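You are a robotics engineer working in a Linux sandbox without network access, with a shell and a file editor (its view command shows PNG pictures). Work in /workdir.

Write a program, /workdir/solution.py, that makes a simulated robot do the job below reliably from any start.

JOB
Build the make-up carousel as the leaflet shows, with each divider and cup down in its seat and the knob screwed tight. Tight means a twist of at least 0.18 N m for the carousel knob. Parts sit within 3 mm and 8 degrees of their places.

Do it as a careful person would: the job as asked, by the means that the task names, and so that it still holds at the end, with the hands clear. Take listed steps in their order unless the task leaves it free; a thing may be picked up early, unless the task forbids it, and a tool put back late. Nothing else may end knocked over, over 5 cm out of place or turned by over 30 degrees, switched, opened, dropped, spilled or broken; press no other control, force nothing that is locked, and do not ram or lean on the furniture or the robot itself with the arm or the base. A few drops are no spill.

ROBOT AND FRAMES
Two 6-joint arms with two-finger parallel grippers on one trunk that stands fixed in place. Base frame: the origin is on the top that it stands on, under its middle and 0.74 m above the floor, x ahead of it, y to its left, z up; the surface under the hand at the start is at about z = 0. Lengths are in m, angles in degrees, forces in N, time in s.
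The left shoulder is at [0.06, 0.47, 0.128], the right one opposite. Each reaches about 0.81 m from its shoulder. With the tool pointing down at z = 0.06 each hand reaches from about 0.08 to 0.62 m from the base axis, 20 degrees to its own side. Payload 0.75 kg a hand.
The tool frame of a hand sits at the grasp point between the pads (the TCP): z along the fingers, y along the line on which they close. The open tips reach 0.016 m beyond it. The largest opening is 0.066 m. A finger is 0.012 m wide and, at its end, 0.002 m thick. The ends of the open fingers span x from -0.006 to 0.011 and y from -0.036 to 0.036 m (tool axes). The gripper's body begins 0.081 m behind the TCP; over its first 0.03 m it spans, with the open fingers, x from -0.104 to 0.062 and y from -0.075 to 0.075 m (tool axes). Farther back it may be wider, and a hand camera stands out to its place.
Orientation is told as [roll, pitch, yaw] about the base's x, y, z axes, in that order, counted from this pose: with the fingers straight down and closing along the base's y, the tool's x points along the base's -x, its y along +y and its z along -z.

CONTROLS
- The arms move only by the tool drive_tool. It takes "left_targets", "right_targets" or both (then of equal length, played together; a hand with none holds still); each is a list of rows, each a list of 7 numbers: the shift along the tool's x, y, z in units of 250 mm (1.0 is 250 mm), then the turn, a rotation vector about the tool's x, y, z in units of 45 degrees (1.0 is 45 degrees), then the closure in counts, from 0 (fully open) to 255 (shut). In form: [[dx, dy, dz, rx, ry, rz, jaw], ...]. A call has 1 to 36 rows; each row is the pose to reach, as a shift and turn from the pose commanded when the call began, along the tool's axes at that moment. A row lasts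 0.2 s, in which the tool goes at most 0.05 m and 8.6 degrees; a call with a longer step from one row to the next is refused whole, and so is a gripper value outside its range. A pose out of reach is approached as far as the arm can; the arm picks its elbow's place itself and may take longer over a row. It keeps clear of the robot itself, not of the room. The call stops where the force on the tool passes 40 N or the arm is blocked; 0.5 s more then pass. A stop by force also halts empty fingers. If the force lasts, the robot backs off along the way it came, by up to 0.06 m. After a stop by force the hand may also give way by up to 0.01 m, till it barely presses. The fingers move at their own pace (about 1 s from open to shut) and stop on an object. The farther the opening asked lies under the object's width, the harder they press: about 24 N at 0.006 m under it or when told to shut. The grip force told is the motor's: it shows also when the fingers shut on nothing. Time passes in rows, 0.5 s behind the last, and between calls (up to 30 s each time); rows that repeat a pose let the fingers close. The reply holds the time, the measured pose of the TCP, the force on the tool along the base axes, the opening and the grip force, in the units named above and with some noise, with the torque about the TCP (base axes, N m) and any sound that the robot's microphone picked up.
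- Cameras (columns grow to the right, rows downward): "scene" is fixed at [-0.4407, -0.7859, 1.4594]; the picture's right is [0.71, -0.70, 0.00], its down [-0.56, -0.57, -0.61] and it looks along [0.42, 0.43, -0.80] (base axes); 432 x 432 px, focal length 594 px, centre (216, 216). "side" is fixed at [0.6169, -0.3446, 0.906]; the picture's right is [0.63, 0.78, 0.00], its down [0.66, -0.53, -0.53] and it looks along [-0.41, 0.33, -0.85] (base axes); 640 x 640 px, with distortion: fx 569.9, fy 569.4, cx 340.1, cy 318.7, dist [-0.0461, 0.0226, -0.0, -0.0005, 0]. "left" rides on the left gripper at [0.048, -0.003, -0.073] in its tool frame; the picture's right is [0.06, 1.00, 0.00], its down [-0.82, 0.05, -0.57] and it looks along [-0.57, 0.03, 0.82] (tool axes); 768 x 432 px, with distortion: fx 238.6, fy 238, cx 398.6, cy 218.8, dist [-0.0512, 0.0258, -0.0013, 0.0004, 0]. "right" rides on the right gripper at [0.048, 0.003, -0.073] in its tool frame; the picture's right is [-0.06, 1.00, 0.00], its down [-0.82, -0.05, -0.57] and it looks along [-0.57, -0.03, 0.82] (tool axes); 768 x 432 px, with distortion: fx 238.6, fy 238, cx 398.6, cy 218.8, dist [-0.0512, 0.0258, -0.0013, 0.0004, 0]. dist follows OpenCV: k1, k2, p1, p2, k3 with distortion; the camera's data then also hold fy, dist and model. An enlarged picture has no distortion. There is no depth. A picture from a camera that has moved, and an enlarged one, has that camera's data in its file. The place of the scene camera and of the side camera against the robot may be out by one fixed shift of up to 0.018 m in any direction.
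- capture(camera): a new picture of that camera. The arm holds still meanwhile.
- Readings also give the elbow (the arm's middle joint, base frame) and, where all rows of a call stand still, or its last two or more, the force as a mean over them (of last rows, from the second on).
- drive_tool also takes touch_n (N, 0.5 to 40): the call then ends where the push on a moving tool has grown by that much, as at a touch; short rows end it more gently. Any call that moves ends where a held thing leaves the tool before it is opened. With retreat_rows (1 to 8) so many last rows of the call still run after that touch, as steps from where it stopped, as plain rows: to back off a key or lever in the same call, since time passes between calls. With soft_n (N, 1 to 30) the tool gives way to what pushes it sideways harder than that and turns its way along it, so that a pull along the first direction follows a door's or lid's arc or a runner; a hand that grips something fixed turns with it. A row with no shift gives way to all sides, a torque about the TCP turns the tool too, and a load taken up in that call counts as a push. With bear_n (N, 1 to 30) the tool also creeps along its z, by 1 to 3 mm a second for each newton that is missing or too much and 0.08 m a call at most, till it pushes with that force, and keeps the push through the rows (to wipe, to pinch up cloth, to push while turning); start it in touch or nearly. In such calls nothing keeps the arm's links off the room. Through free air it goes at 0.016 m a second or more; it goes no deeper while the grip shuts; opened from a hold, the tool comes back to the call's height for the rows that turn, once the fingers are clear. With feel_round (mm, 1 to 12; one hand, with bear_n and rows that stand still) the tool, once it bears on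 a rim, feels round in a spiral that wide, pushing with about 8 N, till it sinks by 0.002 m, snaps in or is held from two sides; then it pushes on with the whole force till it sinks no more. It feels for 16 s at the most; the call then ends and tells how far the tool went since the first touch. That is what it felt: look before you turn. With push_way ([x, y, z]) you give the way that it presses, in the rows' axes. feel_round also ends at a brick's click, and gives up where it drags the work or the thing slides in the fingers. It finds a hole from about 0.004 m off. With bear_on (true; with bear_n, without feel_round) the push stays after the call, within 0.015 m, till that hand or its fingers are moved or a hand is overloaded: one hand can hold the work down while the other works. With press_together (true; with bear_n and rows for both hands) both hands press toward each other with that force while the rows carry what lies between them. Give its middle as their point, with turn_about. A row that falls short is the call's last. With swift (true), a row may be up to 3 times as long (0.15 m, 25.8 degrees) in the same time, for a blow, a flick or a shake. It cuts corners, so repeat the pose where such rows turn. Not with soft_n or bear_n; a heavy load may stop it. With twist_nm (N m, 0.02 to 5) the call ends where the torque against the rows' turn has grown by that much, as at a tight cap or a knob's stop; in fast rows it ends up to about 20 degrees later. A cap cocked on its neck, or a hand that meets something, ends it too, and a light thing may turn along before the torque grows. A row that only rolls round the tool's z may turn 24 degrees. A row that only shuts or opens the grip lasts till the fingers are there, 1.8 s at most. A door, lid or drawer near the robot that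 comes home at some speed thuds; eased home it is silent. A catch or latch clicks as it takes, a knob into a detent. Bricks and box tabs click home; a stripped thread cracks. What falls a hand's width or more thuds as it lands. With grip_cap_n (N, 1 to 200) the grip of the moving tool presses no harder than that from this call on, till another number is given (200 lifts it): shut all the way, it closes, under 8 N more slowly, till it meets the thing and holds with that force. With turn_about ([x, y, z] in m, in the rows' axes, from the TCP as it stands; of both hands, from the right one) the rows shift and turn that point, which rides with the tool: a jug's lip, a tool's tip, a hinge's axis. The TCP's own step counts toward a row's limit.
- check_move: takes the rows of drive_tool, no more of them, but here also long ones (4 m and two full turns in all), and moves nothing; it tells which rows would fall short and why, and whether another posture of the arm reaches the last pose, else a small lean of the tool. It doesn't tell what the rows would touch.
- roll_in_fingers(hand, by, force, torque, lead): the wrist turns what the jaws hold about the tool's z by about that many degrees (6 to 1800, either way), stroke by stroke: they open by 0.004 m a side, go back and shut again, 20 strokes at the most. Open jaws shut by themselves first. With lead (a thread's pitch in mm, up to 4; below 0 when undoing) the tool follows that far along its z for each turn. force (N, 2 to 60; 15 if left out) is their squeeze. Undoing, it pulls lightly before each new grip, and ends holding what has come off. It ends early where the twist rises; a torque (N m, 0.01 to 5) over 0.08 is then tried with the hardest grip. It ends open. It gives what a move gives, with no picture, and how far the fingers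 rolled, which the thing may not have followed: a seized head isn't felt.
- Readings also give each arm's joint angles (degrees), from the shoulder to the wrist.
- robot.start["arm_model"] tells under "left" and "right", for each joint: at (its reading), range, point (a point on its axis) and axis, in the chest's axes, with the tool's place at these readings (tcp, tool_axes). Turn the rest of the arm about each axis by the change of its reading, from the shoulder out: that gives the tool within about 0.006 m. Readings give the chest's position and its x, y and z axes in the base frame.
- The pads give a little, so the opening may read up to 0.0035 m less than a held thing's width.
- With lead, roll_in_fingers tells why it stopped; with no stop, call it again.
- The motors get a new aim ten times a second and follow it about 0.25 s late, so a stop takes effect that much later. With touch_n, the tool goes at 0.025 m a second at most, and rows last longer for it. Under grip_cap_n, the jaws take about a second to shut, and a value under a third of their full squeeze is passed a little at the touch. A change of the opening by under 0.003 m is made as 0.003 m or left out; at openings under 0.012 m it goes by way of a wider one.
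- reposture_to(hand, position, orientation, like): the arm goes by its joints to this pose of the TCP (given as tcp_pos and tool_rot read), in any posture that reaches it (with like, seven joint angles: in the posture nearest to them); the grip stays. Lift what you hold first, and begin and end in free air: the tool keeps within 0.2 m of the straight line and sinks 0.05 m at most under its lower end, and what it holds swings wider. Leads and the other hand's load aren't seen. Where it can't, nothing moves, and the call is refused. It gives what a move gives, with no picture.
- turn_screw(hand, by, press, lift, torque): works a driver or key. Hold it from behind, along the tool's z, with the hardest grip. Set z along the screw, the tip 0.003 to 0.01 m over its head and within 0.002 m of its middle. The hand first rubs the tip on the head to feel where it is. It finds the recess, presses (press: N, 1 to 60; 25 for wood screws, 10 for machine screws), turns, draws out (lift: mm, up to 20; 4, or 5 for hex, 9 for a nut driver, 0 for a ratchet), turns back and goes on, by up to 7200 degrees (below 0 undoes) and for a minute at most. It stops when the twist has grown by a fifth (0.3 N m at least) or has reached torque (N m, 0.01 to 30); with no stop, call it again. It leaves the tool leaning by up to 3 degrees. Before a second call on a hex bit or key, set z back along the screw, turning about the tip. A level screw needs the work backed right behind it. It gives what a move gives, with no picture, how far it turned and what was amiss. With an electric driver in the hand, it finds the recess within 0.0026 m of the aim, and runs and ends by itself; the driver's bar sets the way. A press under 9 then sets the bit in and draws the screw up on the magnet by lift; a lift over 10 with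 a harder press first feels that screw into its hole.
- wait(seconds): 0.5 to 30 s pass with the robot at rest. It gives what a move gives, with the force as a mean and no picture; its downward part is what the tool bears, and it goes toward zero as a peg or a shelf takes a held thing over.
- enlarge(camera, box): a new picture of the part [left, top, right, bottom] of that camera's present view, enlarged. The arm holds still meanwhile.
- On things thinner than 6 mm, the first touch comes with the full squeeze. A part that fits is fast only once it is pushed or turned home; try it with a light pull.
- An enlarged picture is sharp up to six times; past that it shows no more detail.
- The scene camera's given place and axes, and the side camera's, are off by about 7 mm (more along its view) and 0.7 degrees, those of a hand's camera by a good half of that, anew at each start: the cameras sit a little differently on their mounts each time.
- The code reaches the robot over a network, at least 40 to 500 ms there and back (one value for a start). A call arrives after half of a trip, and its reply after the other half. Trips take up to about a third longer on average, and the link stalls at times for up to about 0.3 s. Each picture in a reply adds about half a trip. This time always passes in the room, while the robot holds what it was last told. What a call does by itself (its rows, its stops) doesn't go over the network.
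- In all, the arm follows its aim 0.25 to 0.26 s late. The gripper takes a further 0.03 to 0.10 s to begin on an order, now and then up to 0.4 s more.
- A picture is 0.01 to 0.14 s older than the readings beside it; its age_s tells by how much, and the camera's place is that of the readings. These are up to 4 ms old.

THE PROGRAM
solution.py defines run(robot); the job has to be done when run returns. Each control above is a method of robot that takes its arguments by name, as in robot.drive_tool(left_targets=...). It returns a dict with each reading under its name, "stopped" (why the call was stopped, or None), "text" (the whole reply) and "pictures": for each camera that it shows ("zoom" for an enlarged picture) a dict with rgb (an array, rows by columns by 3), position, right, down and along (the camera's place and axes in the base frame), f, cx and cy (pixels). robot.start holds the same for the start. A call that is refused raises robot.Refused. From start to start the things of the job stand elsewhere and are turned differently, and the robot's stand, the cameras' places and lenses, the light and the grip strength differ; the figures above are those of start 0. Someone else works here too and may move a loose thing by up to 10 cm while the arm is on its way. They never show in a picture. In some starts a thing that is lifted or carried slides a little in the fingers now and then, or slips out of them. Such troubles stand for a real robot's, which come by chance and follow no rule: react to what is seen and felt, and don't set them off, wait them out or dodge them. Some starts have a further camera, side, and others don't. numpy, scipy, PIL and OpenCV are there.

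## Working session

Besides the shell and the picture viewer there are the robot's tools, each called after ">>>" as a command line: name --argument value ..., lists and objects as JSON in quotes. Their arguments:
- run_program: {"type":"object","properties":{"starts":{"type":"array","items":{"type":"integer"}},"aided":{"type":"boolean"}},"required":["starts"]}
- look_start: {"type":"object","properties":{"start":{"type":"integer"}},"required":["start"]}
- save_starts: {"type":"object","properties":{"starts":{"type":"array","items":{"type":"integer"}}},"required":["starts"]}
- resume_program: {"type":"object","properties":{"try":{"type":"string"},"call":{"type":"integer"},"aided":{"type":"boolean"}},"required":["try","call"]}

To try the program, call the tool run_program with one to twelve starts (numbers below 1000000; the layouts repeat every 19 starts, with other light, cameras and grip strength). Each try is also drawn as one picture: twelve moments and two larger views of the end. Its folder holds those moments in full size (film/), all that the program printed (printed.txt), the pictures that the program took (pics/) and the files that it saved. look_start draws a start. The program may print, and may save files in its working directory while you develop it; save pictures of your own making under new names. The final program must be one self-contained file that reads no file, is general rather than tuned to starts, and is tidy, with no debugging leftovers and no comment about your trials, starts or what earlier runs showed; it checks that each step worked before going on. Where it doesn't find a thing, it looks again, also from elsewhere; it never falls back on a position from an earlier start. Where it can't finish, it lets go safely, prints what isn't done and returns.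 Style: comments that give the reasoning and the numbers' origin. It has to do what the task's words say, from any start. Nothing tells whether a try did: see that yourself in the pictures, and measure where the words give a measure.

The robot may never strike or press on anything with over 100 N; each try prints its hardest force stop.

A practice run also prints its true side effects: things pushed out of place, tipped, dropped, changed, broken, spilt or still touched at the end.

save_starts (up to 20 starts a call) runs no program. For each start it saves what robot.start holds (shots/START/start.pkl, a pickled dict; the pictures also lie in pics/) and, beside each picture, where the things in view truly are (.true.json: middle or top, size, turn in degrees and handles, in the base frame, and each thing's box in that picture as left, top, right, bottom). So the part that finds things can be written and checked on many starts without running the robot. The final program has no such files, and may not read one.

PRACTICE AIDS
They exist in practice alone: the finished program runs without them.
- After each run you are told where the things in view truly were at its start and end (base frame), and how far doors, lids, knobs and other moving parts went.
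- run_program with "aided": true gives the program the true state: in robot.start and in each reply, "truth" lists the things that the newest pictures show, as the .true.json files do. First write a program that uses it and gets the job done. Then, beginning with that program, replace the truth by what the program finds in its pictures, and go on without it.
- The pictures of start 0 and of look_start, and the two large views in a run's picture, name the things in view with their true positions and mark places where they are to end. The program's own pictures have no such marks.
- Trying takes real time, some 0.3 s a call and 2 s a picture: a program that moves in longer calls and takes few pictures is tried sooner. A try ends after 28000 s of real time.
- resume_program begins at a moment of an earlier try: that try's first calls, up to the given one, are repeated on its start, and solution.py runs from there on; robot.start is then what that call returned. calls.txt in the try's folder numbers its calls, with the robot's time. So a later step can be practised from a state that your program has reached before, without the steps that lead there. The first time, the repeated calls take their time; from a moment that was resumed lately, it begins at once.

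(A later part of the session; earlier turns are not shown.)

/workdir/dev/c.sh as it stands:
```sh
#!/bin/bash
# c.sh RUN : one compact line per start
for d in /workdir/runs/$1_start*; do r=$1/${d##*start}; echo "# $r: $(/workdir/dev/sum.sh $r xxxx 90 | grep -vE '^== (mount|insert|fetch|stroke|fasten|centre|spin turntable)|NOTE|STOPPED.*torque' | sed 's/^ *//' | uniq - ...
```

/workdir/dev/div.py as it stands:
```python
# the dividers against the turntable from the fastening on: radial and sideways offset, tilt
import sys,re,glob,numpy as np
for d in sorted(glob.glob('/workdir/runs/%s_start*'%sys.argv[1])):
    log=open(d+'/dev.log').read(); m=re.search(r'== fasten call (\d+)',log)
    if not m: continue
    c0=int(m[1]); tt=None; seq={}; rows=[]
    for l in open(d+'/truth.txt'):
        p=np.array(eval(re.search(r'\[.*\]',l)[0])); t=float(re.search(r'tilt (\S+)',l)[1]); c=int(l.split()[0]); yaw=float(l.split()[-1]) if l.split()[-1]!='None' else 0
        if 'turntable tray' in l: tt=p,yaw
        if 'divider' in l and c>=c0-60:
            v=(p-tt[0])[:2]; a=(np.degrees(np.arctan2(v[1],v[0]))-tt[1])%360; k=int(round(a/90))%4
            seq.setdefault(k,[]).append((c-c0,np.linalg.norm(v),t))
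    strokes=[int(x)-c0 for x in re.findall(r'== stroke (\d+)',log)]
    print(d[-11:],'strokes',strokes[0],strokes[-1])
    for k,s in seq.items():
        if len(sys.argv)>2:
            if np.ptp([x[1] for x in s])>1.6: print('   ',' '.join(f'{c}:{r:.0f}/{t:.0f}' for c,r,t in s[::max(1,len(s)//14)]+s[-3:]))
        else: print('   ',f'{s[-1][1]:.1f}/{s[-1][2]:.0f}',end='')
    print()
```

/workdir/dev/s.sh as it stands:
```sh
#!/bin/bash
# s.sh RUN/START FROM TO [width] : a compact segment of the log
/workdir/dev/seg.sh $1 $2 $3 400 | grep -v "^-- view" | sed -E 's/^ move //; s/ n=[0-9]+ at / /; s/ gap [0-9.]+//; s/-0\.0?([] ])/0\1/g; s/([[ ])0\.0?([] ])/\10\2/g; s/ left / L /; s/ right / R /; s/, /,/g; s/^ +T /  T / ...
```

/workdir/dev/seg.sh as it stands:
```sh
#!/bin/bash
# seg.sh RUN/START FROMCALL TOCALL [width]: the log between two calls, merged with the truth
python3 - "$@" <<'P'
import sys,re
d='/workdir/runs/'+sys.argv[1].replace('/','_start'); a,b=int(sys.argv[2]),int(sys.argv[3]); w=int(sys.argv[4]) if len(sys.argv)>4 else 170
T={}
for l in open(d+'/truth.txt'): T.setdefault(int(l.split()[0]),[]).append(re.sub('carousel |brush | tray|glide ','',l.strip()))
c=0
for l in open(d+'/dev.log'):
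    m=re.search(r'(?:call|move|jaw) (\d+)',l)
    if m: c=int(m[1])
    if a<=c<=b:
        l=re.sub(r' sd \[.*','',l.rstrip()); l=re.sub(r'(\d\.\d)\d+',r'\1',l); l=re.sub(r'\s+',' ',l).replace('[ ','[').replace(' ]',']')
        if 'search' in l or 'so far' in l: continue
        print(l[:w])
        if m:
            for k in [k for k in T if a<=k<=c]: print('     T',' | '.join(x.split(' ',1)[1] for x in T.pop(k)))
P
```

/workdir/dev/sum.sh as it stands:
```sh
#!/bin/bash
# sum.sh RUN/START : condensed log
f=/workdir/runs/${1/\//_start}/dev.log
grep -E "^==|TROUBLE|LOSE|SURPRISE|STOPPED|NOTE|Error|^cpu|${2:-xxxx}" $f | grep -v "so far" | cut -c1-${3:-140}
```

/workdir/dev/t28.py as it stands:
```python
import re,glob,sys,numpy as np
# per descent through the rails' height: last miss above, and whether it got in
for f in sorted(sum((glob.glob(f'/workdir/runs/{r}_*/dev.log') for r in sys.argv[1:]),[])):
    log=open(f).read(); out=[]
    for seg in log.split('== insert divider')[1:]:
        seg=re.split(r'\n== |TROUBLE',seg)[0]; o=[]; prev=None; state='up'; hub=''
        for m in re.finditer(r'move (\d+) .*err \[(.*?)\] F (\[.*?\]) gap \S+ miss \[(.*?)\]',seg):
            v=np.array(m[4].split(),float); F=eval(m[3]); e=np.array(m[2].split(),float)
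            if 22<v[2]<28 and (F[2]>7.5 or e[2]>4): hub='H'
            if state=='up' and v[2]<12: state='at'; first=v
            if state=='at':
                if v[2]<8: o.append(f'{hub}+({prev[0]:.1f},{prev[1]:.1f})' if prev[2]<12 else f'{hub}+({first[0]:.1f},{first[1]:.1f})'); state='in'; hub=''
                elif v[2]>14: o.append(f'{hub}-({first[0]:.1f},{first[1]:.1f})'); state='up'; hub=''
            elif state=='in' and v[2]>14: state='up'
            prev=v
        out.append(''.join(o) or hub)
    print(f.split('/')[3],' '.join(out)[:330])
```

>>> run_program --starts '[54,55,56,57,58,59,60,61]' --aided true

```text
start 54: the program ran to its end; ended at 2113 s after 1346 calls; force stops 0; side effects: none; picture: runs/039_start54/film.png
truly, at the start (base frame, m): carousel foot middle [0.294, -0.012, 0.026], turned -88.0 degrees; glide ring middle [0.198, 0.108, 0.011], turned -85.0 degrees; turntable tray middle [0.393, 0.213, 0.079], turned -91.0 degrees; carousel divider middle [0.239, 0.324, 0.035], turned -1.0 degrees; carousel divider middle [0.239, 0.274, 0.035], turned -1.0 degrees; carousel divider middle [0.238, 0.224, 0.035], turned -1.0 degrees; carousel divider middle [0.238, 0.174, 0.035], turned -1.0 degrees; carousel sleeve middle [0.334, -0.141, 0.023], turned -118.0 degrees; cup tray middle [0.408, -0.307, 0.016], turned -90.0 degrees; brush cup middle [0.181, -0.149, 0.027], turned -79.0 degrees; brush cup middle [0.281, -0.202, 0.029], turned 13.0 degrees; brush cup middle [0.23, -0.289, 0.029], turned -90.0 degrees; brush cup middle [0.181, -0.37, 0.027], turned 97.0 degrees; carousel sleeve middle [0.283, -0.309, 0.023], turned -65.0 degrees; ring dish middle [0.459, -0.182, 0.014], turned -37.0 degrees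; carousel knob middle [0.423, -0.06, 0.016], turned -142.0 degrees
truly, at the end (base frame, m): carousel foot middle [0.293, -0.015, 0.026], turned -88.0 degrees; glide ring middle [0.293, -0.015, 0.021], turned -112.0 degrees; turntable tray middle [0.293, -0.016, 0.098], turned -93.0 degrees; carousel divider middle [0.244, -0.013, 0.057], turned -3.0 degrees; carousel divider middle [0.295, 0.034, 0.057], turned -92.0 degrees; carousel divider middle [0.291, -0.063, 0.057], turned 87.0 degrees; carousel divider middle [0.341, -0.018, 0.057], turned 177.0 degrees; carousel sleeve middle [0.293, -0.016, 0.072], turned -3.0 degrees; cup tray middle [0.293, -0.016, 0.099], turned -93.0 degrees; brush cup middle [0.327, -0.053, 0.115], turned -176.0 degrees; brush cup middle [0.331, 0.017, 0.115], turned 22.0 degrees; brush cup middle [0.256, -0.049, 0.115], turned -62.0 degrees; brush cup middle [0.259, 0.021, 0.115], turned 44.0 degrees; carousel sleeve middle [0.293, -0.016, 0.126], turned -3.0 degrees; ring dish middle [0.293, -0.015, 0.151], turned -93.0 degrees; carousel knob middle [0.293, -0.016, 0.174], turned 124.0 degrees

start 55: the program ran to its end; ended at 2083 s after 1318 calls; force stops 0; side effects: none; picture: runs/039_start55/film.png
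truly, at the start (base frame, m): carousel foot middle [0.277, 0.035, 0.026], turned -92.0 degrees; glide ring middle [0.226, 0.186, 0.011], turned -95.0 degrees; turntable tray middle [0.359, 0.238, 0.079], turned 174.0 degrees; carousel divider middle [0.192, 0.375, 0.035], turned 0.0 degrees; carousel divider middle [0.192, 0.325, 0.035], turned 0.0 degrees; carousel divider middle [0.192, 0.275, 0.035], turned 0.0 degrees; carousel divider middle [0.192, 0.225, 0.035], turned 0.0 degrees; carousel sleeve middle [0.243, -0.328, 0.023], turned -30.0 degrees; cup tray middle [0.358, -0.257, 0.016], turned -90.0 degrees; brush cup middle [0.166, -0.08, 0.029], turned 160.0 degrees; brush cup middle [0.18, -0.171, 0.029], turned -90.0 degrees; brush cup middle [0.198, -0.256, 0.029], turned -74.0 degrees; brush cup middle [0.154, -0.338, 0.029], turned 106.0 degrees; carousel sleeve middle [0.3, -0.153, 0.023], turned -18.0 degrees; ring dish middle [0.392, 0.08, 0.008], turned 93.0 degrees; carousel knob middle [0.36, -0.124, 0.022], turned 89.0 degrees
truly, at the end (base frame, m): carousel foot middle [0.278, 0.036, 0.026], turned -92.0 degrees; glide ring middle [0.278, 0.036, 0.021], turned -86.0 degrees; turntable tray middle [0.278, 0.036, 0.098], turned -175.0 degrees; carousel divider middle [0.273, 0.084, 0.057], turned 95.0 degrees; carousel divider middle [0.326, 0.041, 0.057], turned 6.0 degrees; carousel divider middle [0.23, 0.032, 0.057], turned 6.0 degrees; carousel divider middle [0.282, -0.011, 0.057], turned 96.0 degrees; carousel sleeve middle [0.277, 0.036, 0.072], turned 97.0 degrees; cup tray middle [0.277, 0.036, 0.099], turned -83.0 degrees; brush cup middle [0.246, -0.004, 0.115], turned 150.0 degrees; brush cup middle [0.317, 0.006, 0.115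], turned -71.0 degrees; brush cup middle [0.308, 0.076, 0.115], turned -66.0 degrees; brush cup middle [0.238, 0.067, 0.115], turned -8.0 degrees; carousel sleeve middle [0.278, 0.036, 0.126], turned 6.0 degrees; ring dish middle [0.278, 0.036, 0.151], turned 95.0 degrees; carousel knob middle [0.278, 0.036, 0.174], turned 70.0 degrees

start 56: the program ran to its end; ended at 2303 s after 1387 calls; force stops 0; side effects: none; picture: runs/039_start56/film.png
truly, at the start (base frame, m): carousel foot middle [0.274, 0.032, 0.026], turned -90.0 degrees; glide ring middle [0.161, 0.165, 0.011], turned -147.0 degrees; turntable tray middle [0.345, 0.234, 0.079], turned 82.0 degrees; carousel divider middle [0.185, 0.375, 0.035], turned 3.0 degrees; carousel divider middle [0.187, 0.325, 0.035], turned 3.0 degrees; carousel divider middle [0.19, 0.275, 0.035], turned 3.0 degrees; carousel divider middle [0.193, 0.226, 0.035], turned 3.0 degrees; carousel sleeve middle [0.239, -0.081, 0.023], turned -81.0 degrees; cup tray middle [0.358, -0.257, 0.016], turned -90.0 degrees; brush cup middle [0.163, -0.08, 0.029], turned 25.0 degrees; brush cup middle [0.18, -0.171, 0.029], turned -90.0 degrees; brush cup middle [0.192, -0.245, 0.029], turned 171.0 degrees; brush cup middle [0.128, -0.328, 0.026], turned -63.0 degrees; carousel sleeve middle [0.24, -0.254, 0.023], turned 80.0 degrees; ring dish middle [0.352, -0.093, 0.014], turned 169.0 degrees; carousel knob middle [0.414, 0.068, 0.016], turned -119.0 degrees
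truly, at the end (base frame, m): carousel foot middle [0.275, 0.034, 0.026], turned -90.0 degrees; glide ring middle [0.275, 0.033, 0.021], turned -90.0 degrees; turntable tray middle [0.275, 0.034, 0.098], turned 89.0 degrees; carousel divider middle [0.276, 0.082, 0.057], turned 89.0 degrees; carousel divider middle [0.323, 0.033, 0.057], turned -1.0 degrees; carousel divider middle [0.225, 0.036, 0.057], turned -2.0 degrees; carousel divider middle [0.274, -0.014, 0.057], turned 89.0 degrees; carousel sleeve middle [0.275, 0.034, 0.072], turned -2.0 degrees; cup tray middle [0.275, 0.034, 0.099], turned -92.0 degrees; brush cup middle [0.239, 0.0, 0.115], turned 25.0 degrees; brush cup middle [0.309, -0.002, 0.115], turned -78.0 degrees; brush cup middle [0.312, 0.069, 0.115], turned 168.0 degrees; brush cup middle [0.241, 0.07, 0.115], turned -154.0 degrees; carousel sleeve middle [0.275, 0.034, 0.126], turned 178.0 degrees; ring dish middle [0.275, 0.034, 0.151], turned 88.0 degrees; carousel knob middle [0.275, 0.034, 0.174], turned -75.0 degrees

start 57: the program ran to its end; ended at 2224 s after 1434 calls; force stops 0; side effects: none; picture: runs/039_start57/film.png
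truly, at the start (base frame, m): carousel foot middle [0.33, 0.024, 0.026], turned -95.0 degrees; glide ring middle [0.259, 0.141, 0.011], turned -18.0 degrees; turntable tray middle [0.391, 0.271, 0.079], turned -87.0 degrees; carousel divider middle [0.231, 0.374, 0.035], turned 3.0 degrees; carousel divider middle [0.233, 0.324, 0.035], turned 3.0 degrees; carousel divider middle [0.235, 0.274, 0.035], turned 3.0 degrees; carousel divider middle [0.237, 0.224, 0.035], turned 3.0 degrees; carousel sleeve middle [0.275, -0.087, 0.023], turned -70.0 degrees; cup tray middle [0.408, -0.257, 0.016], turned -90.0 degrees; brush cup middle [0.181, -0.156, 0.027], turned 139.0 degrees; brush cup middle [0.258, -0.153, 0.029], turned -70.0 degrees; brush cup middle [0.221, -0.249, 0.029], turned 170.0 degrees; brush cup middle [0.225, -0.376, 0.023], turned 96.0 degrees; carousel sleeve middle [0.422, -0.15, 0.023], turned 131.0 degrees; ring dish middle [0.471, -0.063, 0.013], turned -179.0 degrees; carousel knob middle [0.482, 0.049, 0.016], turned 162.0 degrees
truly, at the end (base frame, m): carousel foot middle [0.33, 0.025, 0.026], turned -95.0 degrees; glide ring middle [0.331, 0.025, 0.021], turned -56.0 degrees; turntable tray middle [0.33, 0.026, 0.098], turned -88.0 degrees; carousel divider middle [0.282, 0.024, 0.057], turned 2.0 degrees; carousel divider middle [0.332, -0.024, 0.057], turned 92.0 degrees; carousel divider middle [0.379, 0.027, 0.057], turned -178.0 degrees; carousel divider middle [0.329, 0.073, 0.057], turned -88.0 degrees; carousel sleeve middle [0.33, 0.026, 0.072], turned 2.0 degrees; cup tray middle [0.331, 0.026, 0.099], turned -88.0 degrees; brush cup middle [0.294, 0.061, 0.115], turned -23.0 degrees; brush cup middle [0.297, -0.01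, 0.115], turned -73.0 degrees; brush cup middle [0.367, -0.008, 0.115], turned -161.0 degrees; brush cup middle [0.365, 0.063, 0.115], turned 52.0 degrees; carousel sleeve middle [0.331, 0.026, 0.126], turned -178.0 degrees; ring dish middle [0.331, 0.026, 0.151], turned -178.0 degrees; carousel knob middle [0.33, 0.026, 0.174], turned -146.0 degrees

start 58: the program ran to its end; ended at 2253 s after 1342 calls; force stops 0; side effects: none; picture: runs/039_start58/film.png
truly, at the start (base frame, m): carousel foot middle [0.255, 0.072, 0.026], turned -95.0 degrees; glide ring middle [0.262, 0.192, 0.011], turned -170.0 degrees; turntable tray middle [0.395, 0.351, 0.079], turned -81.0 degrees; carousel divider middle [0.228, 0.421, 0.035], turned 3.0 degrees; carousel divider middle [0.23, 0.371, 0.035], turned 3.0 degrees; carousel divider middle [0.232, 0.321, 0.035], turned 3.0 degrees; carousel divider middle [0.235, 0.271, 0.035], turned 3.0 degrees; carousel sleeve middle [0.321, -0.039, 0.023], turned -14.0 degrees; cup tray middle [0.408, -0.207, 0.016], turned -90.0 degrees; brush cup middle [0.252, -0.053, 0.029], turned 28.0 degrees; brush cup middle [0.23, -0.121, 0.029], turned -90.0 degrees; brush cup middle [0.276, -0.184, 0.029], turned 177.0 degrees; brush cup middle [0.2, -0.289, 0.029], turned -4.0 degrees; carousel sleeve middle [0.224, -0.178, 0.023], turned -111.0 degrees; ring dish middle [0.388, -0.002, 0.012], turned 102.0 degrees; carousel knob middle [0.427, -0.094, 0.022], turned 33.0 degrees
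truly, at the end (base frame, m): carousel foot middle [0.255, 0.072, 0.026], turned -95.0 degrees; glide ring middle [0.255, 0.072, 0.021], turned 179.0 degrees; turntable tray middle [0.255, 0.072, 0.098], turned -89.0 degrees; carousel divider middle [0.254, 0.12, 0.057], turned 91.0 degrees; carousel divider middle [0.207, 0.071, 0.057], turned 1.0 degrees; carousel divider middle [0.302, 0.076, 0.057], turned -179.0 degrees; carousel divider middle [0.256, 0.022, 0.057], turned 92.0 degrees; carousel sleeve middle [0.255, 0.072, 0.072], turned 90.0 degrees; cup tray middle [0.255, 0.072, 0.099], turned -90.0 degrees; brush cup middle [0.22, 0.037, 0.115], turned 29.0 degrees; brush cup middle [0.29, 0.037, 0.115], turned -77.0 degrees; brush cup middle [0.22, 0.107, 0.115], turned -151.0 degrees; brush cup middle [0.29, 0.107, 0.115], turned 10.0 degrees; carousel sleeve middle [0.255, 0.072, 0.126], turned -90.0 degrees; ring dish middle [0.255, 0.072, 0.151], turned 0.0 degrees; carousel knob middle [0.255, 0.072, 0.174], turned 19.0 degrees

start 59: the program ran to its end; ended at 2201 s after 1363 calls; force stops 0; side effects: none; picture: runs/039_start59/film.png
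truly, at the start (base frame, m): carousel foot middle [0.252, 0.037, 0.026], turned -83.0 degrees; glide ring middle [0.192, 0.165, 0.011], turned -90.0 degrees; turntable tray middle [0.347, 0.265, 0.079], turned -90.0 degrees; carousel divider middle [0.192, 0.375, 0.035], turned 0.0 degrees; carousel divider middle [0.192, 0.325, 0.035], turned 0.0 degrees; carousel divider middle [0.192, 0.275, 0.035], turned 0.0 degrees; carousel divider middle [0.192, 0.225, 0.035], turned 0.0 degrees; carousel sleeve middle [0.194, -0.071, 0.023], turned 76.0 degrees; cup tray middle [0.358, -0.257, 0.016], turned -90.0 degrees; brush cup middle [0.206, -0.117, 0.029], turned -172.0 degrees; brush cup middle [0.218, -0.177, 0.029], turned 13.0 degrees; brush cup middle [0.18, -0.239, 0.029], turned -90.0 degrees; brush cup middle [0.085, -0.304, 0.023], turned -105.0 degrees; carousel sleeve middle [0.236, -0.264, 0.023], turned -77.0 degrees; ring dish middle [0.408, -0.023, 0.008], turned -5.0 degrees; carousel knob middle [0.406, -0.148, 0.022], turned -32.0 degrees
truly, at the end (base frame, m): carousel foot middle [0.252, 0.038, 0.026], turned -83.0 degrees; glide ring middle [0.252, 0.038, 0.021], turned -45.0 degrees; turntable tray middle [0.253, 0.038, 0.098], turned -88.0 degrees; carousel divider middle [0.251, 0.086, 0.057], turned 91.0 degrees; carousel divider middle [0.3, 0.039, 0.057], turned 2.0 degrees; carousel divider middle [0.204, 0.037, 0.057], turned 2.0 degrees; carousel divider middle [0.254, -0.009, 0.057], turned 92.0 degrees; carousel sleeve middle [0.252, 0.038, 0.126], turned 90.0 degrees; cup tray middle [0.252, 0.038, 0.099], turned -89.0 degrees; brush cup middle [0.288, 0.004, 0.115], turned -159.0 degrees; brush cup middle [0.287, 0.074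, 0.115], turned 14.0 degrees; brush cup middle [0.217, 0.003, 0.115], turned -93.0 degrees; brush cup middle [0.216, 0.074, 0.115], turned -88.0 degrees; carousel sleeve middle [0.252, 0.038, 0.072], turned 91.0 degrees; ring dish middle [0.252, 0.039, 0.151], turned 90.0 degrees; carousel knob middle [0.253, 0.038, 0.174], turned -58.0 degrees

start 60: the program ran to its end; ended at 2224 s after 1369 calls; force stops 0; side effects: none; picture: runs/039_start60/film.png
truly, at the start (base frame, m): carousel foot middle [0.257, 0.038, 0.026], turned -93.0 degrees; glide ring middle [0.218, 0.16, 0.011], turned -63.0 degrees; turntable tray middle [0.358, 0.288, 0.079], turned 3.0 degrees; carousel divider middle [0.192, 0.375, 0.035], turned 0.0 degrees; carousel divider middle [0.192, 0.325, 0.035], turned 0.0 degrees; carousel divider middle [0.192, 0.275, 0.035], turned 0.0 degrees; carousel divider middle [0.192, 0.225, 0.035], turned 0.0 degrees; carousel sleeve middle [0.229, -0.314, 0.023], turned 120.0 degrees; cup tray middle [0.349, -0.249, 0.016], turned -88.0 degrees; brush cup middle [0.136, -0.1, 0.029], turned 0.0 degrees; brush cup middle [0.185, -0.169, 0.029], turned 40.0 degrees; brush cup middle [0.245, -0.243, 0.029], turned -1.0 degrees; brush cup middle [0.151, -0.356, 0.026], turned -60.0 degrees; carousel sleeve middle [0.24, -0.171, 0.023], turned -88.0 degrees; ring dish middle [0.347, -0.099, 0.014], turned 30.0 degrees; carousel knob middle [0.374, 0.037, 0.016], turned -128.0 degrees
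truly, at the end (base frame, m): carousel foot middle [0.249, 0.058, 0.026], turned -94.0 degrees; glide ring middle [0.249, 0.057, 0.021], turned -46.0 degrees; turntable tray middle [0.248, 0.058, 0.098], turned 111.0 degrees; carousel divider middle [0.231, 0.103, 0.057], turned 112.0 degrees; carousel divider middle [0.293, 0.075, 0.057], turned 22.0 degrees; carousel divider middle [0.203, 0.043, 0.057], turned 21.0 degrees; carousel divider middle [0.263, 0.013, 0.057], turned 111.0 degrees; carousel sleeve middle [0.249, 0.058, 0.126], turned -160.0 degrees; cup tray middle [0.249, 0.058, 0.099], turned -69.0 degrees; brush cup middle [0.295, 0.037, 0.115], turned 43.0 degrees; brush cup middle [0.228, 0.012, 0.115], turned 63.0 degrees; brush cup middle [0.269, 0.103, 0.115], turned 34.0 degrees; brush cup middle [0.203, 0.078, 0.115], turned -174.0 degrees; carousel sleeve middle [0.248, 0.058, 0.072], turned 21.0 degrees; ring dish middle [0.248, 0.058, 0.151], turned 23.0 degrees; carousel knob middle [0.248, 0.058, 0.174], turned 149.0 degrees

start 61: the program ran to its end; ended at 2122 s after 1344 calls; force stops 0; side effects: none; picture: runs/039_start61/film.png
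truly, at the start (base frame, m): carousel foot middle [0.343, 0.031, 0.026], turned 177.0 degrees; glide ring middle [0.217, 0.123, 0.01], turned -87.0 degrees; turntable tray middle [0.358, 0.246, 0.079], turned 178.0 degrees; carousel divider middle [0.19, 0.371, 0.035], turned 0.0 degrees; carousel divider middle [0.19, 0.321, 0.035], turned 0.0 degrees; carousel divider middle [0.191, 0.271, 0.035], turned 0.0 degrees; carousel divider middle [0.191, 0.221, 0.035], turned 0.0 degrees; carousel sleeve middle [0.253, -0.103, 0.023], turned -89.0 degrees; cup tray middle [0.362, -0.253, 0.016], turned -89.0 degrees; brush cup middle [0.181, -0.102, 0.029], turned -89.0 degrees; brush cup middle [0.182, -0.17, 0.029], turned -89.0 degrees; brush cup middle [0.216, -0.25, 0.029], turned 152.0 degrees; brush cup middle [0.199, -0.321, 0.029], turned 78.0 degrees; carousel sleeve middle [0.23, -0.198, 0.023], turned -121.0 degrees; ring dish middle [0.406, -0.097, 0.014], turned 12.0 degrees; carousel knob middle [0.328, -0.111, 0.022], turned 91.0 degrees
truly, at the end (base frame, m): carousel foot middle [0.344, 0.03, 0.026], turned 177.0 degrees; glide ring middle [0.344, 0.03, 0.021], turned -84.0 degrees; turntable tray middle [0.344, 0.03, 0.098], turned 175.0 degrees; carousel divider middle [0.295, 0.034, 0.057], turned -5.0 degrees; carousel divider middle [0.339, -0.018, 0.057], turned 84.0 degrees; carousel divider middle [0.394, 0.025, 0.057], turned 174.0 degrees; carousel divider middle [0.348, 0.078, 0.057], turned -95.0 degrees; carousel sleeve middle [0.344, 0.03, 0.072], turned -6.0 degrees; cup tray middle [0.344, 0.03, 0.099], turned -96.0 degrees; brush cup middle [0.375, -0.009, 0.115], turned -66.0 degrees; brush cup middle [0.305, -0.002, 0.115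], turned -97.0 degrees; brush cup middle [0.383, 0.061, 0.115], turned 158.0 degrees; brush cup middle [0.313, 0.068, 0.115], turned -139.0 degrees; carousel sleeve middle [0.344, 0.029, 0.126], turned -96.0 degrees; ring dish middle [0.344, 0.03, 0.151], turned -6.0 degrees; carousel knob middle [0.344, 0.03, 0.174], turned 21.0 degrees
```

```bash
cd /workdir; dev/c.sh 039; python3 dev/t28.py 039; python3 dev/div.py 039 | paste - -; for d in runs/039_start*; do echo -n "${d: -2}: "; awk '/== insert divider/{f=1} /^== (spin|mount)/{if(f)printf "%s ",l; f=0} f&&/CHECK/{s=$0; sub(/.*\[ */,"",s); split(s,a," +"); l=a[1]}  /== centre/{c=1; printf "| "} c&&/CHECK/{s=$0; sub(/.*\[ */,"",s); split(s,a," +"); printf "%s ",a[1]}' $d/dev.log; echo; done
```

```text
# 039/54: 2 SURPRISE divider;== built call 1342;cpu 253;
# 039/55: SURPRISE divider;SURPRISE cup tray;SURPRISE turntable;== built call 1314;cpu 230;
# 039/56: SURPRISE ring;== built call 1383;cpu 238;
# 039/57: SURPRISE dish;== built call 1431;cpu 257;
# 039/58: SURPRISE divider;SURPRISE turntable;SURPRISE divider;== built call 1338;cpu 222;
# 039/59: SURPRISE divider;SURPRISE turntable;SURPRISE cup tray;LOSE cup [ 87. -308. 22.];!! TROUBLE the cup has been moved;SURPRISE knob;== built call 1359;cpu 232;
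# 039/60: SURPRISE turntable;!! TROUBLE the carousel has been moved;2 SURPRISE divider;SURPRISE cup tray;== spin dish 24 call 1126;SURPRISE divider;2 SURPRISE turntable;== built call 1366;cpu 237;
# 039/61: == built call 1341;cpu 231;
039_start54 +(0.5,-0.3) +(0.4,0.1) +(-0.5,-0.9) -(1.1,0.3)+(0.3,-0.1)
039_start55 +(-0.7,0.6) +(-0.2,0.6) +(1.8,0.7) +(0.8,-0.4)
039_start56 +(0.7,0.3) +(0.6,0.3) +(0.8,0.3) +(0.9,0.1)
039_start57 H+(-0.1,-0.2) +(0.0,-1.3) +(0.4,-0.1) +(1.5,1.6)
039_start58 +(0.5,0.3) +(0.9,-0.7) +(0.5,1.8) +(1.7,0.0)
039_start59 +(0.7,0.6) +(1.0,0.1) +(0.9,1.0) +(0.8,-0.4)
039_start60 +(-0.9,0.7) +(-0.2,0.2) +(-0.3,0.3) +(0.7,0.5)
039_start61 +(-0.0,0.3) +(-0.1,0.4) +(0.3,0.2) H+(-0.3,-0.1)
039_start54 strokes 47 123	    48.0/0    47.0/0    48.0/0    50.0/1
039_start55 strokes 49 139	    48.3/0    47.2/0    48.3/0    48.2/0
039_start56 strokes 52 125	    48.0/0    48.0/0    48.0/0    50.0/0
039_start57 strokes 52 152	    48.0/0    47.0/0    49.0/0    49.0/0
039_start58 strokes 55 128	    48.0/0    48.0/0    47.2/6    50.0/0
039_start59 strokes 52 138	    48.0/0    48.0/0    49.0/0    47.0/0
039_start60 strokes 50 129	    48.1/0    48.1/0    47.4/6    47.4/6
039_start61 strokes 47 136	    49.3/0    48.2/0    50.2/0    47.3/0
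54: -0.48 -1.27 -1.24 -1.48 | -1.32 -1.01 
55: -1.61 -1.21 -0.17 -1.4 | -0.94 
56: 0.4 -0.64 -2.11 -1.84 | -0.59 
57: 0.53 -0.34 -0.18 -1.92 | -0.23 
58: -1.57 -1.63 -1.54 -1.88 | -1.04 -0.09 
59: -2.16 -0.51 -1.55 -1.58 | -0.3 
60: -1.33 -1.7 -0.89 -0.25 | 11.34 11.36 12.22 
61: -1.23 0.03 0.06 -0.81 | -1.3 
```

```bash
cd /workdir && c=$(grep -E "== (spin|mount)" runs/039_start58/dev.log | sed -n 5p | awk '{print $NF}'); dev/s.sh 039/58 $((c-20)) $c | grep -v match; echo; c=$(grep -E "== centre" runs/039_start60/dev.log | awk '{print $NF}'); dev/s.sh 039/60 $((c-2)) $((c+30)) 170
```

```text
334 L [245.5 124.6 102.3] err [0 -0.3 -0.4] F [-0.6,2.4,1.4] miss [-0.8 -0.2 12.2 0.2 -0.5 -0.1]
  T divider [253,120,69] t0 y-86
335 L [245.6 124.7 101.5] err [0.1 -0.2 0] F [0.4,0.7,2.2] miss [-0.6 -0.3 11.3 0.2 -0.6 -0.1]
  T divider [253,120,68] t1 y-86
336 L [244.7 125.6 99.4] err [-0.6 0.4 -0.6] F [-0.9,3.3,0.9] miss [0.8 0.6 9.2 0.4 -1.1 0]
  T divider [252,121,66] t1 y-86
337 L [244.9 125.6 99.] err [-0.4 0.3 0.2] F [0.2,1.0,1.0] miss [0.7 0.6 8.8 0.5 -1.1 -0.1]
338 L [245.1 125.3 98.5] err [-0.1 0 1.1] F [0.3,0.3,1.8] miss [0.4 0.3 8.3 0.4 -1.1 0]
  T divider [252,121,65] t1 y-86
339 L [244.8 126. 94.8] err [-0.4 0.6 -1.1] F [-2.4,3.3,-0.2] miss [1.9 0.8 4.6 0.7 -1.7 0]
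  T divider [252,122,61] t2 y-86
 CHECK miss [2 0.4 4.3 0.6 -1.8 -0.1]
342 L [244.7 125.3 93.7] err [-0.1 -0.8 -0.5] F [3.8,-7.2,-0.5] miss [-0.7 0.4 3.5 0.1 0 -0.3]
  T divider [252,120,60] t0 y-86
343 L [244.5 125.9 91.6] err [-0.4 -0.1 -1.2] F [2.5,-4.2,-1.4] miss [-0.4 0.4 1.4 0 0.2 0]
  T divider [252,120,58] t1 y-86
344 L [244.4 126.7 91.5] err [-0.4 0.6 0] F [-0.6,1.0,-0.6] miss [0.5 0.7 1.3 0.2 0.1 0]
  T divider [252,121,58] t0 y-86
345 L [244.3 126.8 91.1] err [-0.5 0.6 0.9] F [-0.8,0.8,1.8] miss [0.7 0.7 0.9 0.2 0 0]
  T divider [251,121,58] t0 y-86
346 L [245.1 124.9 90.4] err [0.2 -1.1 1.5] F [0.3,-0.8,2.4] miss [-1.5 0 0.2 0 0.4 0]
  T turntable [256,72,98] t0 y-177 | divider [253,120,57] t1 y-86 | sleeve [256,71,72] t0 y3
347 L [245.5 125. 89.7] err [0.6 -1.1 2.2] F [0.1,-0.4,7.9] miss [-1.3 -1. -0.4 -0.4 0.1 -0.1]
  T turntable [256,72,98] t1 y-177 | sleeve [256,72,72] t1 y3
348 L [245.6 125.2 89.9] err [0.1 0.2 0.2] F [-0.5,-0.9,0.7] miss [-1.1 -1.1 -0.2 -0.4 0.1 -0.1]
  T divider [253,120,57] t0 y-86 | sleeve [256,72,72] t0 y3
  T divider [253,120,57] t0 y-87
 CHECK miss [-1.1 -0.1 0 -0.4 0 0.6]
 jaw 351 L 16 -> 15.8 grip 0
352 L [244. 135.3 131.4] err [-0.7 2 -2.4] F [0.1,-0.3,-4.5]
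 CHECK miss [-1.5 0 -0.2 -0.1 0.3 0.5]
== spin turntable -90 call 354

 jaw 1336 L 42 -> 42.2 grip 0
  T turntable [257,40,98] t0 y110 | cup [257,39,99] t0 y-71 | cup [301,17,115] t0 y41 | knob [257,40,174] t0 y147
== stroke 1336 True 0.2 q [-65. 34. 56. -3. 90. 22.] [0 0.1 -6.3]
1337 L [254.3 39.6 183.3] err [0.8 0.7 -3.9] F [5.4,-10.2,1.8]
  T divider [273,-5,57] t1 y110
1338 L [252.1 44.1 227.8] err [0.1 1.6 -4.2] F [0.3,-0.6,-4.0]
== centre call 1338
 jaw 1339 L 66 -> 66 grip 0.1
  T cup [212,61,115] t0 y-176
1340 L [127.4 117.9 284.] err [-1.6 0.6 5.7] F [0.4,-4.5,2.4]
  T ring [257,39,21] t0 y-49 | turntable [256,40,98] t0 y110 | divider [212,23,57] t0 y20 | cup [278,85,115] t0 y32 | cup [211,61,115] t0 y-175 | ring dish [256,39,151] t
 match turntable 0.7 n=248 d [0.7 -0.3 0.2 0 0.2 -0.2]
 match turntable 0.7 n=247 d [0 0 0.1 0 0.1 -1.0]
  T turntable [256,39,98] t0 y110
 match turntable 0.7 n=254 d [0.7 -0.2 0 0.1 0 0]
 match turntable 0.7 n=254 d [-0.1 0 -0.8 0 0 -0.9]
 match divider 0.5 n=49 d [0 3.1 0 0 0 0]
 match divider 0.5 n=40 d [-0.2 1 0.7 0.5 0.5 1.8]
 match divider 0.5 n=47 d [-2.1 -0.4 0.4 0.9 0.1 -1.6]
 CHECK miss [11.3 -3.7 0.8 14.8 -0.2 -177.3]
1343 R [285.1 -40.4 71.9] err [3.2 -5.2 0.4] F [-2.9,-9.1,1.8]
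  T turntable [256,40,98] t0 y111 | divider [239,86,57] t0 y111 | divider [302,57,57] t0 y21 | divider [274,-5,58] t1 y111 | sleeve [257,39,126] t0 y-160 | cup [257,39,99
1344 R [286.5 -39.7 71.2] err [4.6 -4.4 -0.2] F [-2.4,-10.0,3.4]
  T ring [257,39,21] t0 y-47 | turntable [257,40,98] t0 y112 | divider [301,58,57] t0 y22 | divider [212,22,57] t0 y22 | divider [275,-4,57] t1 y112 | cup [211,60,115] t0
1345 R [288.2 -38.4 71.6] err [6.3 -3.1 0.1] F [-3.7,-12.5,1.2]
  T ring [257,39,21] t0 y-46 | turntable [257,40,98] t0 y113 | divider [237,85,57] t0 y114 | divider [301,59,57] t0 y23 | divider [213,21,57] t0 y23 | divider [276,-3,57]
1346 R [288.6 -37.9 71.7] err [6.6 -2.6 0.2] F [-0.1,-9.6,3.1]
  T foot [257,40,26] t0 y-92 | turntable [257,40,98] t0 y114 | divider [301,60,57] t0 y24 | sleeve [257,40,126] t0 y-157 | cup [303,21,115] t0 y45 | cup [238,-6,115] t0 y
1347 R [287.3 -36.5 72.1] err [5.3 -1.2 0.6] F [0.1,-9.8,3.4]
  T foot [256,41,26] t0 y-93 | ring [256,41,21] t0 y-46 | turntable [256,42,98] t0 y114 | divider [236,87,57] t0 y114 | divider [300,61,57] t0 y24 | divider [212,23,57] t
1348 R [285.7 -34.6 72.2] err [3.7 0.6 0.7] F [6.0,-4.6,2.4]
  T foot [255,43,26] t0 y-93 | ring [255,43,21] t0 y-46 | turntable [255,44,98] t0 y113 | divider [236,89,57] t0 y114 | divider [299,63,57] t0 y24 | divider [211,25,57] t
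 match turntable 0.7 n=273 d [4.5 -0.3 0.1 -0.4 0.3 3.3]
 match turntable 0.7 n=272 d [0.2 0.1 0.1 0 -0.1 1.0]
 SURPRISE turntable
  T divider [299,63,57] t0 y23 | cup [236,-3,115] t0 y64
 match turntable 0.7 n=249 d [0.5 0 -0.1 0.3 -0.3 0]
 match turntable 0.7 n=248 d [-0.1 0 -0.8 0 0 -0.9]
 match divider 0.5 n=31 d [-0.2 -1.1 0 0.4 0 0.7]
 match divider 0.5 n=41 d [3.6 -3.1 -0.2 1.3 0 -2.5]
 match divider 0.6 n=49 d [-2.8 -0.3 -1.1 -0.8 -3.3 -0.4]
 CHECK miss [11.3 -3.7 0.8 14.8 -0.2 -177.3]
1351 R [280. -28.8 71.7] err [-3.1 0 -0.3] F [-0.9,-7.4,1.1]
  T foot [251,50,26] t0 y-94 | ring [251,50,21] t0 y-48 | turntable [251,51,98] t0 y112 | divider [233,96,57] t0 y112 | divider [295,68,57] t0 y22 | divider [206,33,57] t
1352 R [279.5 -27.1 71.6] err [-3.6 1.6 -0.4] F [-3.2,-11.5,1.1]
  T foot [250,51,26] t0 y-94 | ring [250,51,21] t0 y-48 | turntable [250,52,98] t0 y112 | divider [232,97,57] t0 y112 | divider [295,70,57] t0 y22 | divider [205,36,57] t
1353 R [279.9 -26.9 71.7] err [-3.2 1.8 -0.3] F [-3.3,-11.3,0.8]
  T ring [250,51,21] t0 y-47 | divider [294,70,57] t0 y22 | divider [205,36,57] t4 y22 | divider [268,8,57] t1 y112 | cup [230,5,115] t0 y63 | cup [204,72,115] t0 y-173 |
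1354 R [280. -26.9 71.7] err [-3.1 1.8 -0.3] F [-1.4,-6.9,0.9]
  T divider [232,97,57] t0 y113 | cup [204,71,115] t0 y-173
1355 R [281.2 -26.3 71.3] err [-1.9 2.4 -0.7] F [0.5,-4.6,2.6]
  T foot [250,52,26] t0 y-94 | ring [250,51,21] t0 y-46 | turntable [250,52,98] t0 y113 | divider [231,97,57] t0 y114 | divider [294,71,57] t0 y23 | divider [205,35,57] t
1356 R [281.3 -26.2 71.3] err [-1.8 2.5 -0.7] F [3.6,-0.3,2.4]
  T divider [230,97,57] t0 y114 | divider [294,71,57] t0 y24 | divider [269,9,57] t1 y114 | cup [231,5,115] t0 y65 | cup [269,98,115] t0 y36 | cup [204,70,115] t0 y-172
 match turntable 0.2 n=236 d [0.3 -0.8 0.1 0 0 1.9]
 match turntable 0.4 n=289 d [9.2 0.5 -2.9 -1.2 -0.2 1.7]
 match turntable 0.5 n=320 d [0 0.6 3.4 0.2 1.3 -1.8]
 match turntable 0.4 n=289 d [5.6 -0.1 -2.9 -1.9 1.1 -2.8]
 match turntable 0.3 n=259 d [0.8 0.1 -0.2 0.6 0.1 -1.4]
 match turntable 0.6 n=206 d [9.4 1.6 0 0 0 0]
 match turntable 0.6 n=205 d [0 0 0 0 0 0]
 match turntable 0.6 n=205 d [0 0 0 0 0 0.9]
 SURPRISE turntable
 match divider 0.5 n=34 d [-0.6 -1.1 0.1 1.4 0.2 1.3]
 match divider 0.7 n=51 d [-1.9 -3.5 -0.8 0.1 -1.7 -2.4]
 match divider 0.6 n=55 d [-0.7 0 -0.1 0 -2 -0.1]
 CHECK miss [12.2 -0.2 1 -14.5 0.2 179.1]
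1359 R [282.3 -23.5 71.5] err [4 -3.9 0.1] F [-3.1,-11.1,2.1]
  T foot [250,54,26] t0 y-94 | ring [250,53,21] t0 y-45 | turntable [250,54,98] t0 y115 | divider [229,98,57] t0 y115 | divider [293,74,57] t0 y25 | divider [205,37,57] t
1360 R [282.4 -22.7 71.4] err [4.1 -3.1 0] F [0.4,-9.4,2.9]
  T foot [250,54,26] t0 y-93 | ring [250,54,21] t0 y-44 | turntable [250,55,98] t0 y115 | divider [229,99,57] t0 y116 | divider [293,75,57] t0 y25 | divider [270,12,57] t
1361 R [281.2 -20.1 71.7] err [2.9 -0.5 0.3] F [-3.7,-11.7,1.7]
  T foot [249,57,26] t0 y-94 | ring [249,56,21] t0 y-45 | turntable [249,58,98] t0 y115 | divider [229,101,57] t0 y115 | divider [293,77,57] t0 y25 | divider [204,40,57] 
1362 R [280.8 -19.7 72.] err [2.5 -0.1 0.6] F [1.6,-6.4,1.9]
  T foot [249,58,26] t0 y-94 | ring [249,57,21] t0 y-44 | divider [229,102,57] t0 y115 | divider [292,78,57] t0 y25 | divider [204,41,57] t6 y25 | divider [269,15,58] t1 
1363 R [280.5 -19.8 72.] err [2.2 -0.2 0.6] F [-0.1,-7.5,2.1]
  T ring [249,57,21] t0 y-45 | turntable [249,58,98] t0 y114 | divider [204,41,57] t6 y24 | divider [268,15,57] t1 y114 | sleeve [249,58,126] t0 y-157 | cup [296,39,115] 
1364 R [280.4 -19.8 71.9] err [2.1 -0.2 0.5] F [4.6,-3.7,2.4]
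 jaw 1365 R 16 -> 15.8 grip 0.3
  T ring [249,57,21] t0 y-46 | turntable [248,59,98] t1 y112 | divider [230,103,57] t1 y113 | divider [293,77,57] t1 y23 | divider [203,43,57] t7 y22 | divider [264,14,58
1366 R [278.8 -43. 103.8] err [-10.6 3.4 -1.8] F [5.1,5.8,-2.2]
  T turntable [248,58,98] t0 y111 | divider [231,103,57] t0 y112 | divider [293,75,57] t0 y22 | divider [203,43,57] t6 y21 | divider [263,13,57] t6 y111 | sleeve [249,58,
== built call 1366
1367 L [301. 338.9 261.] err [0.9 0.4 1.] F [4.1,-3.1,2.1]
```

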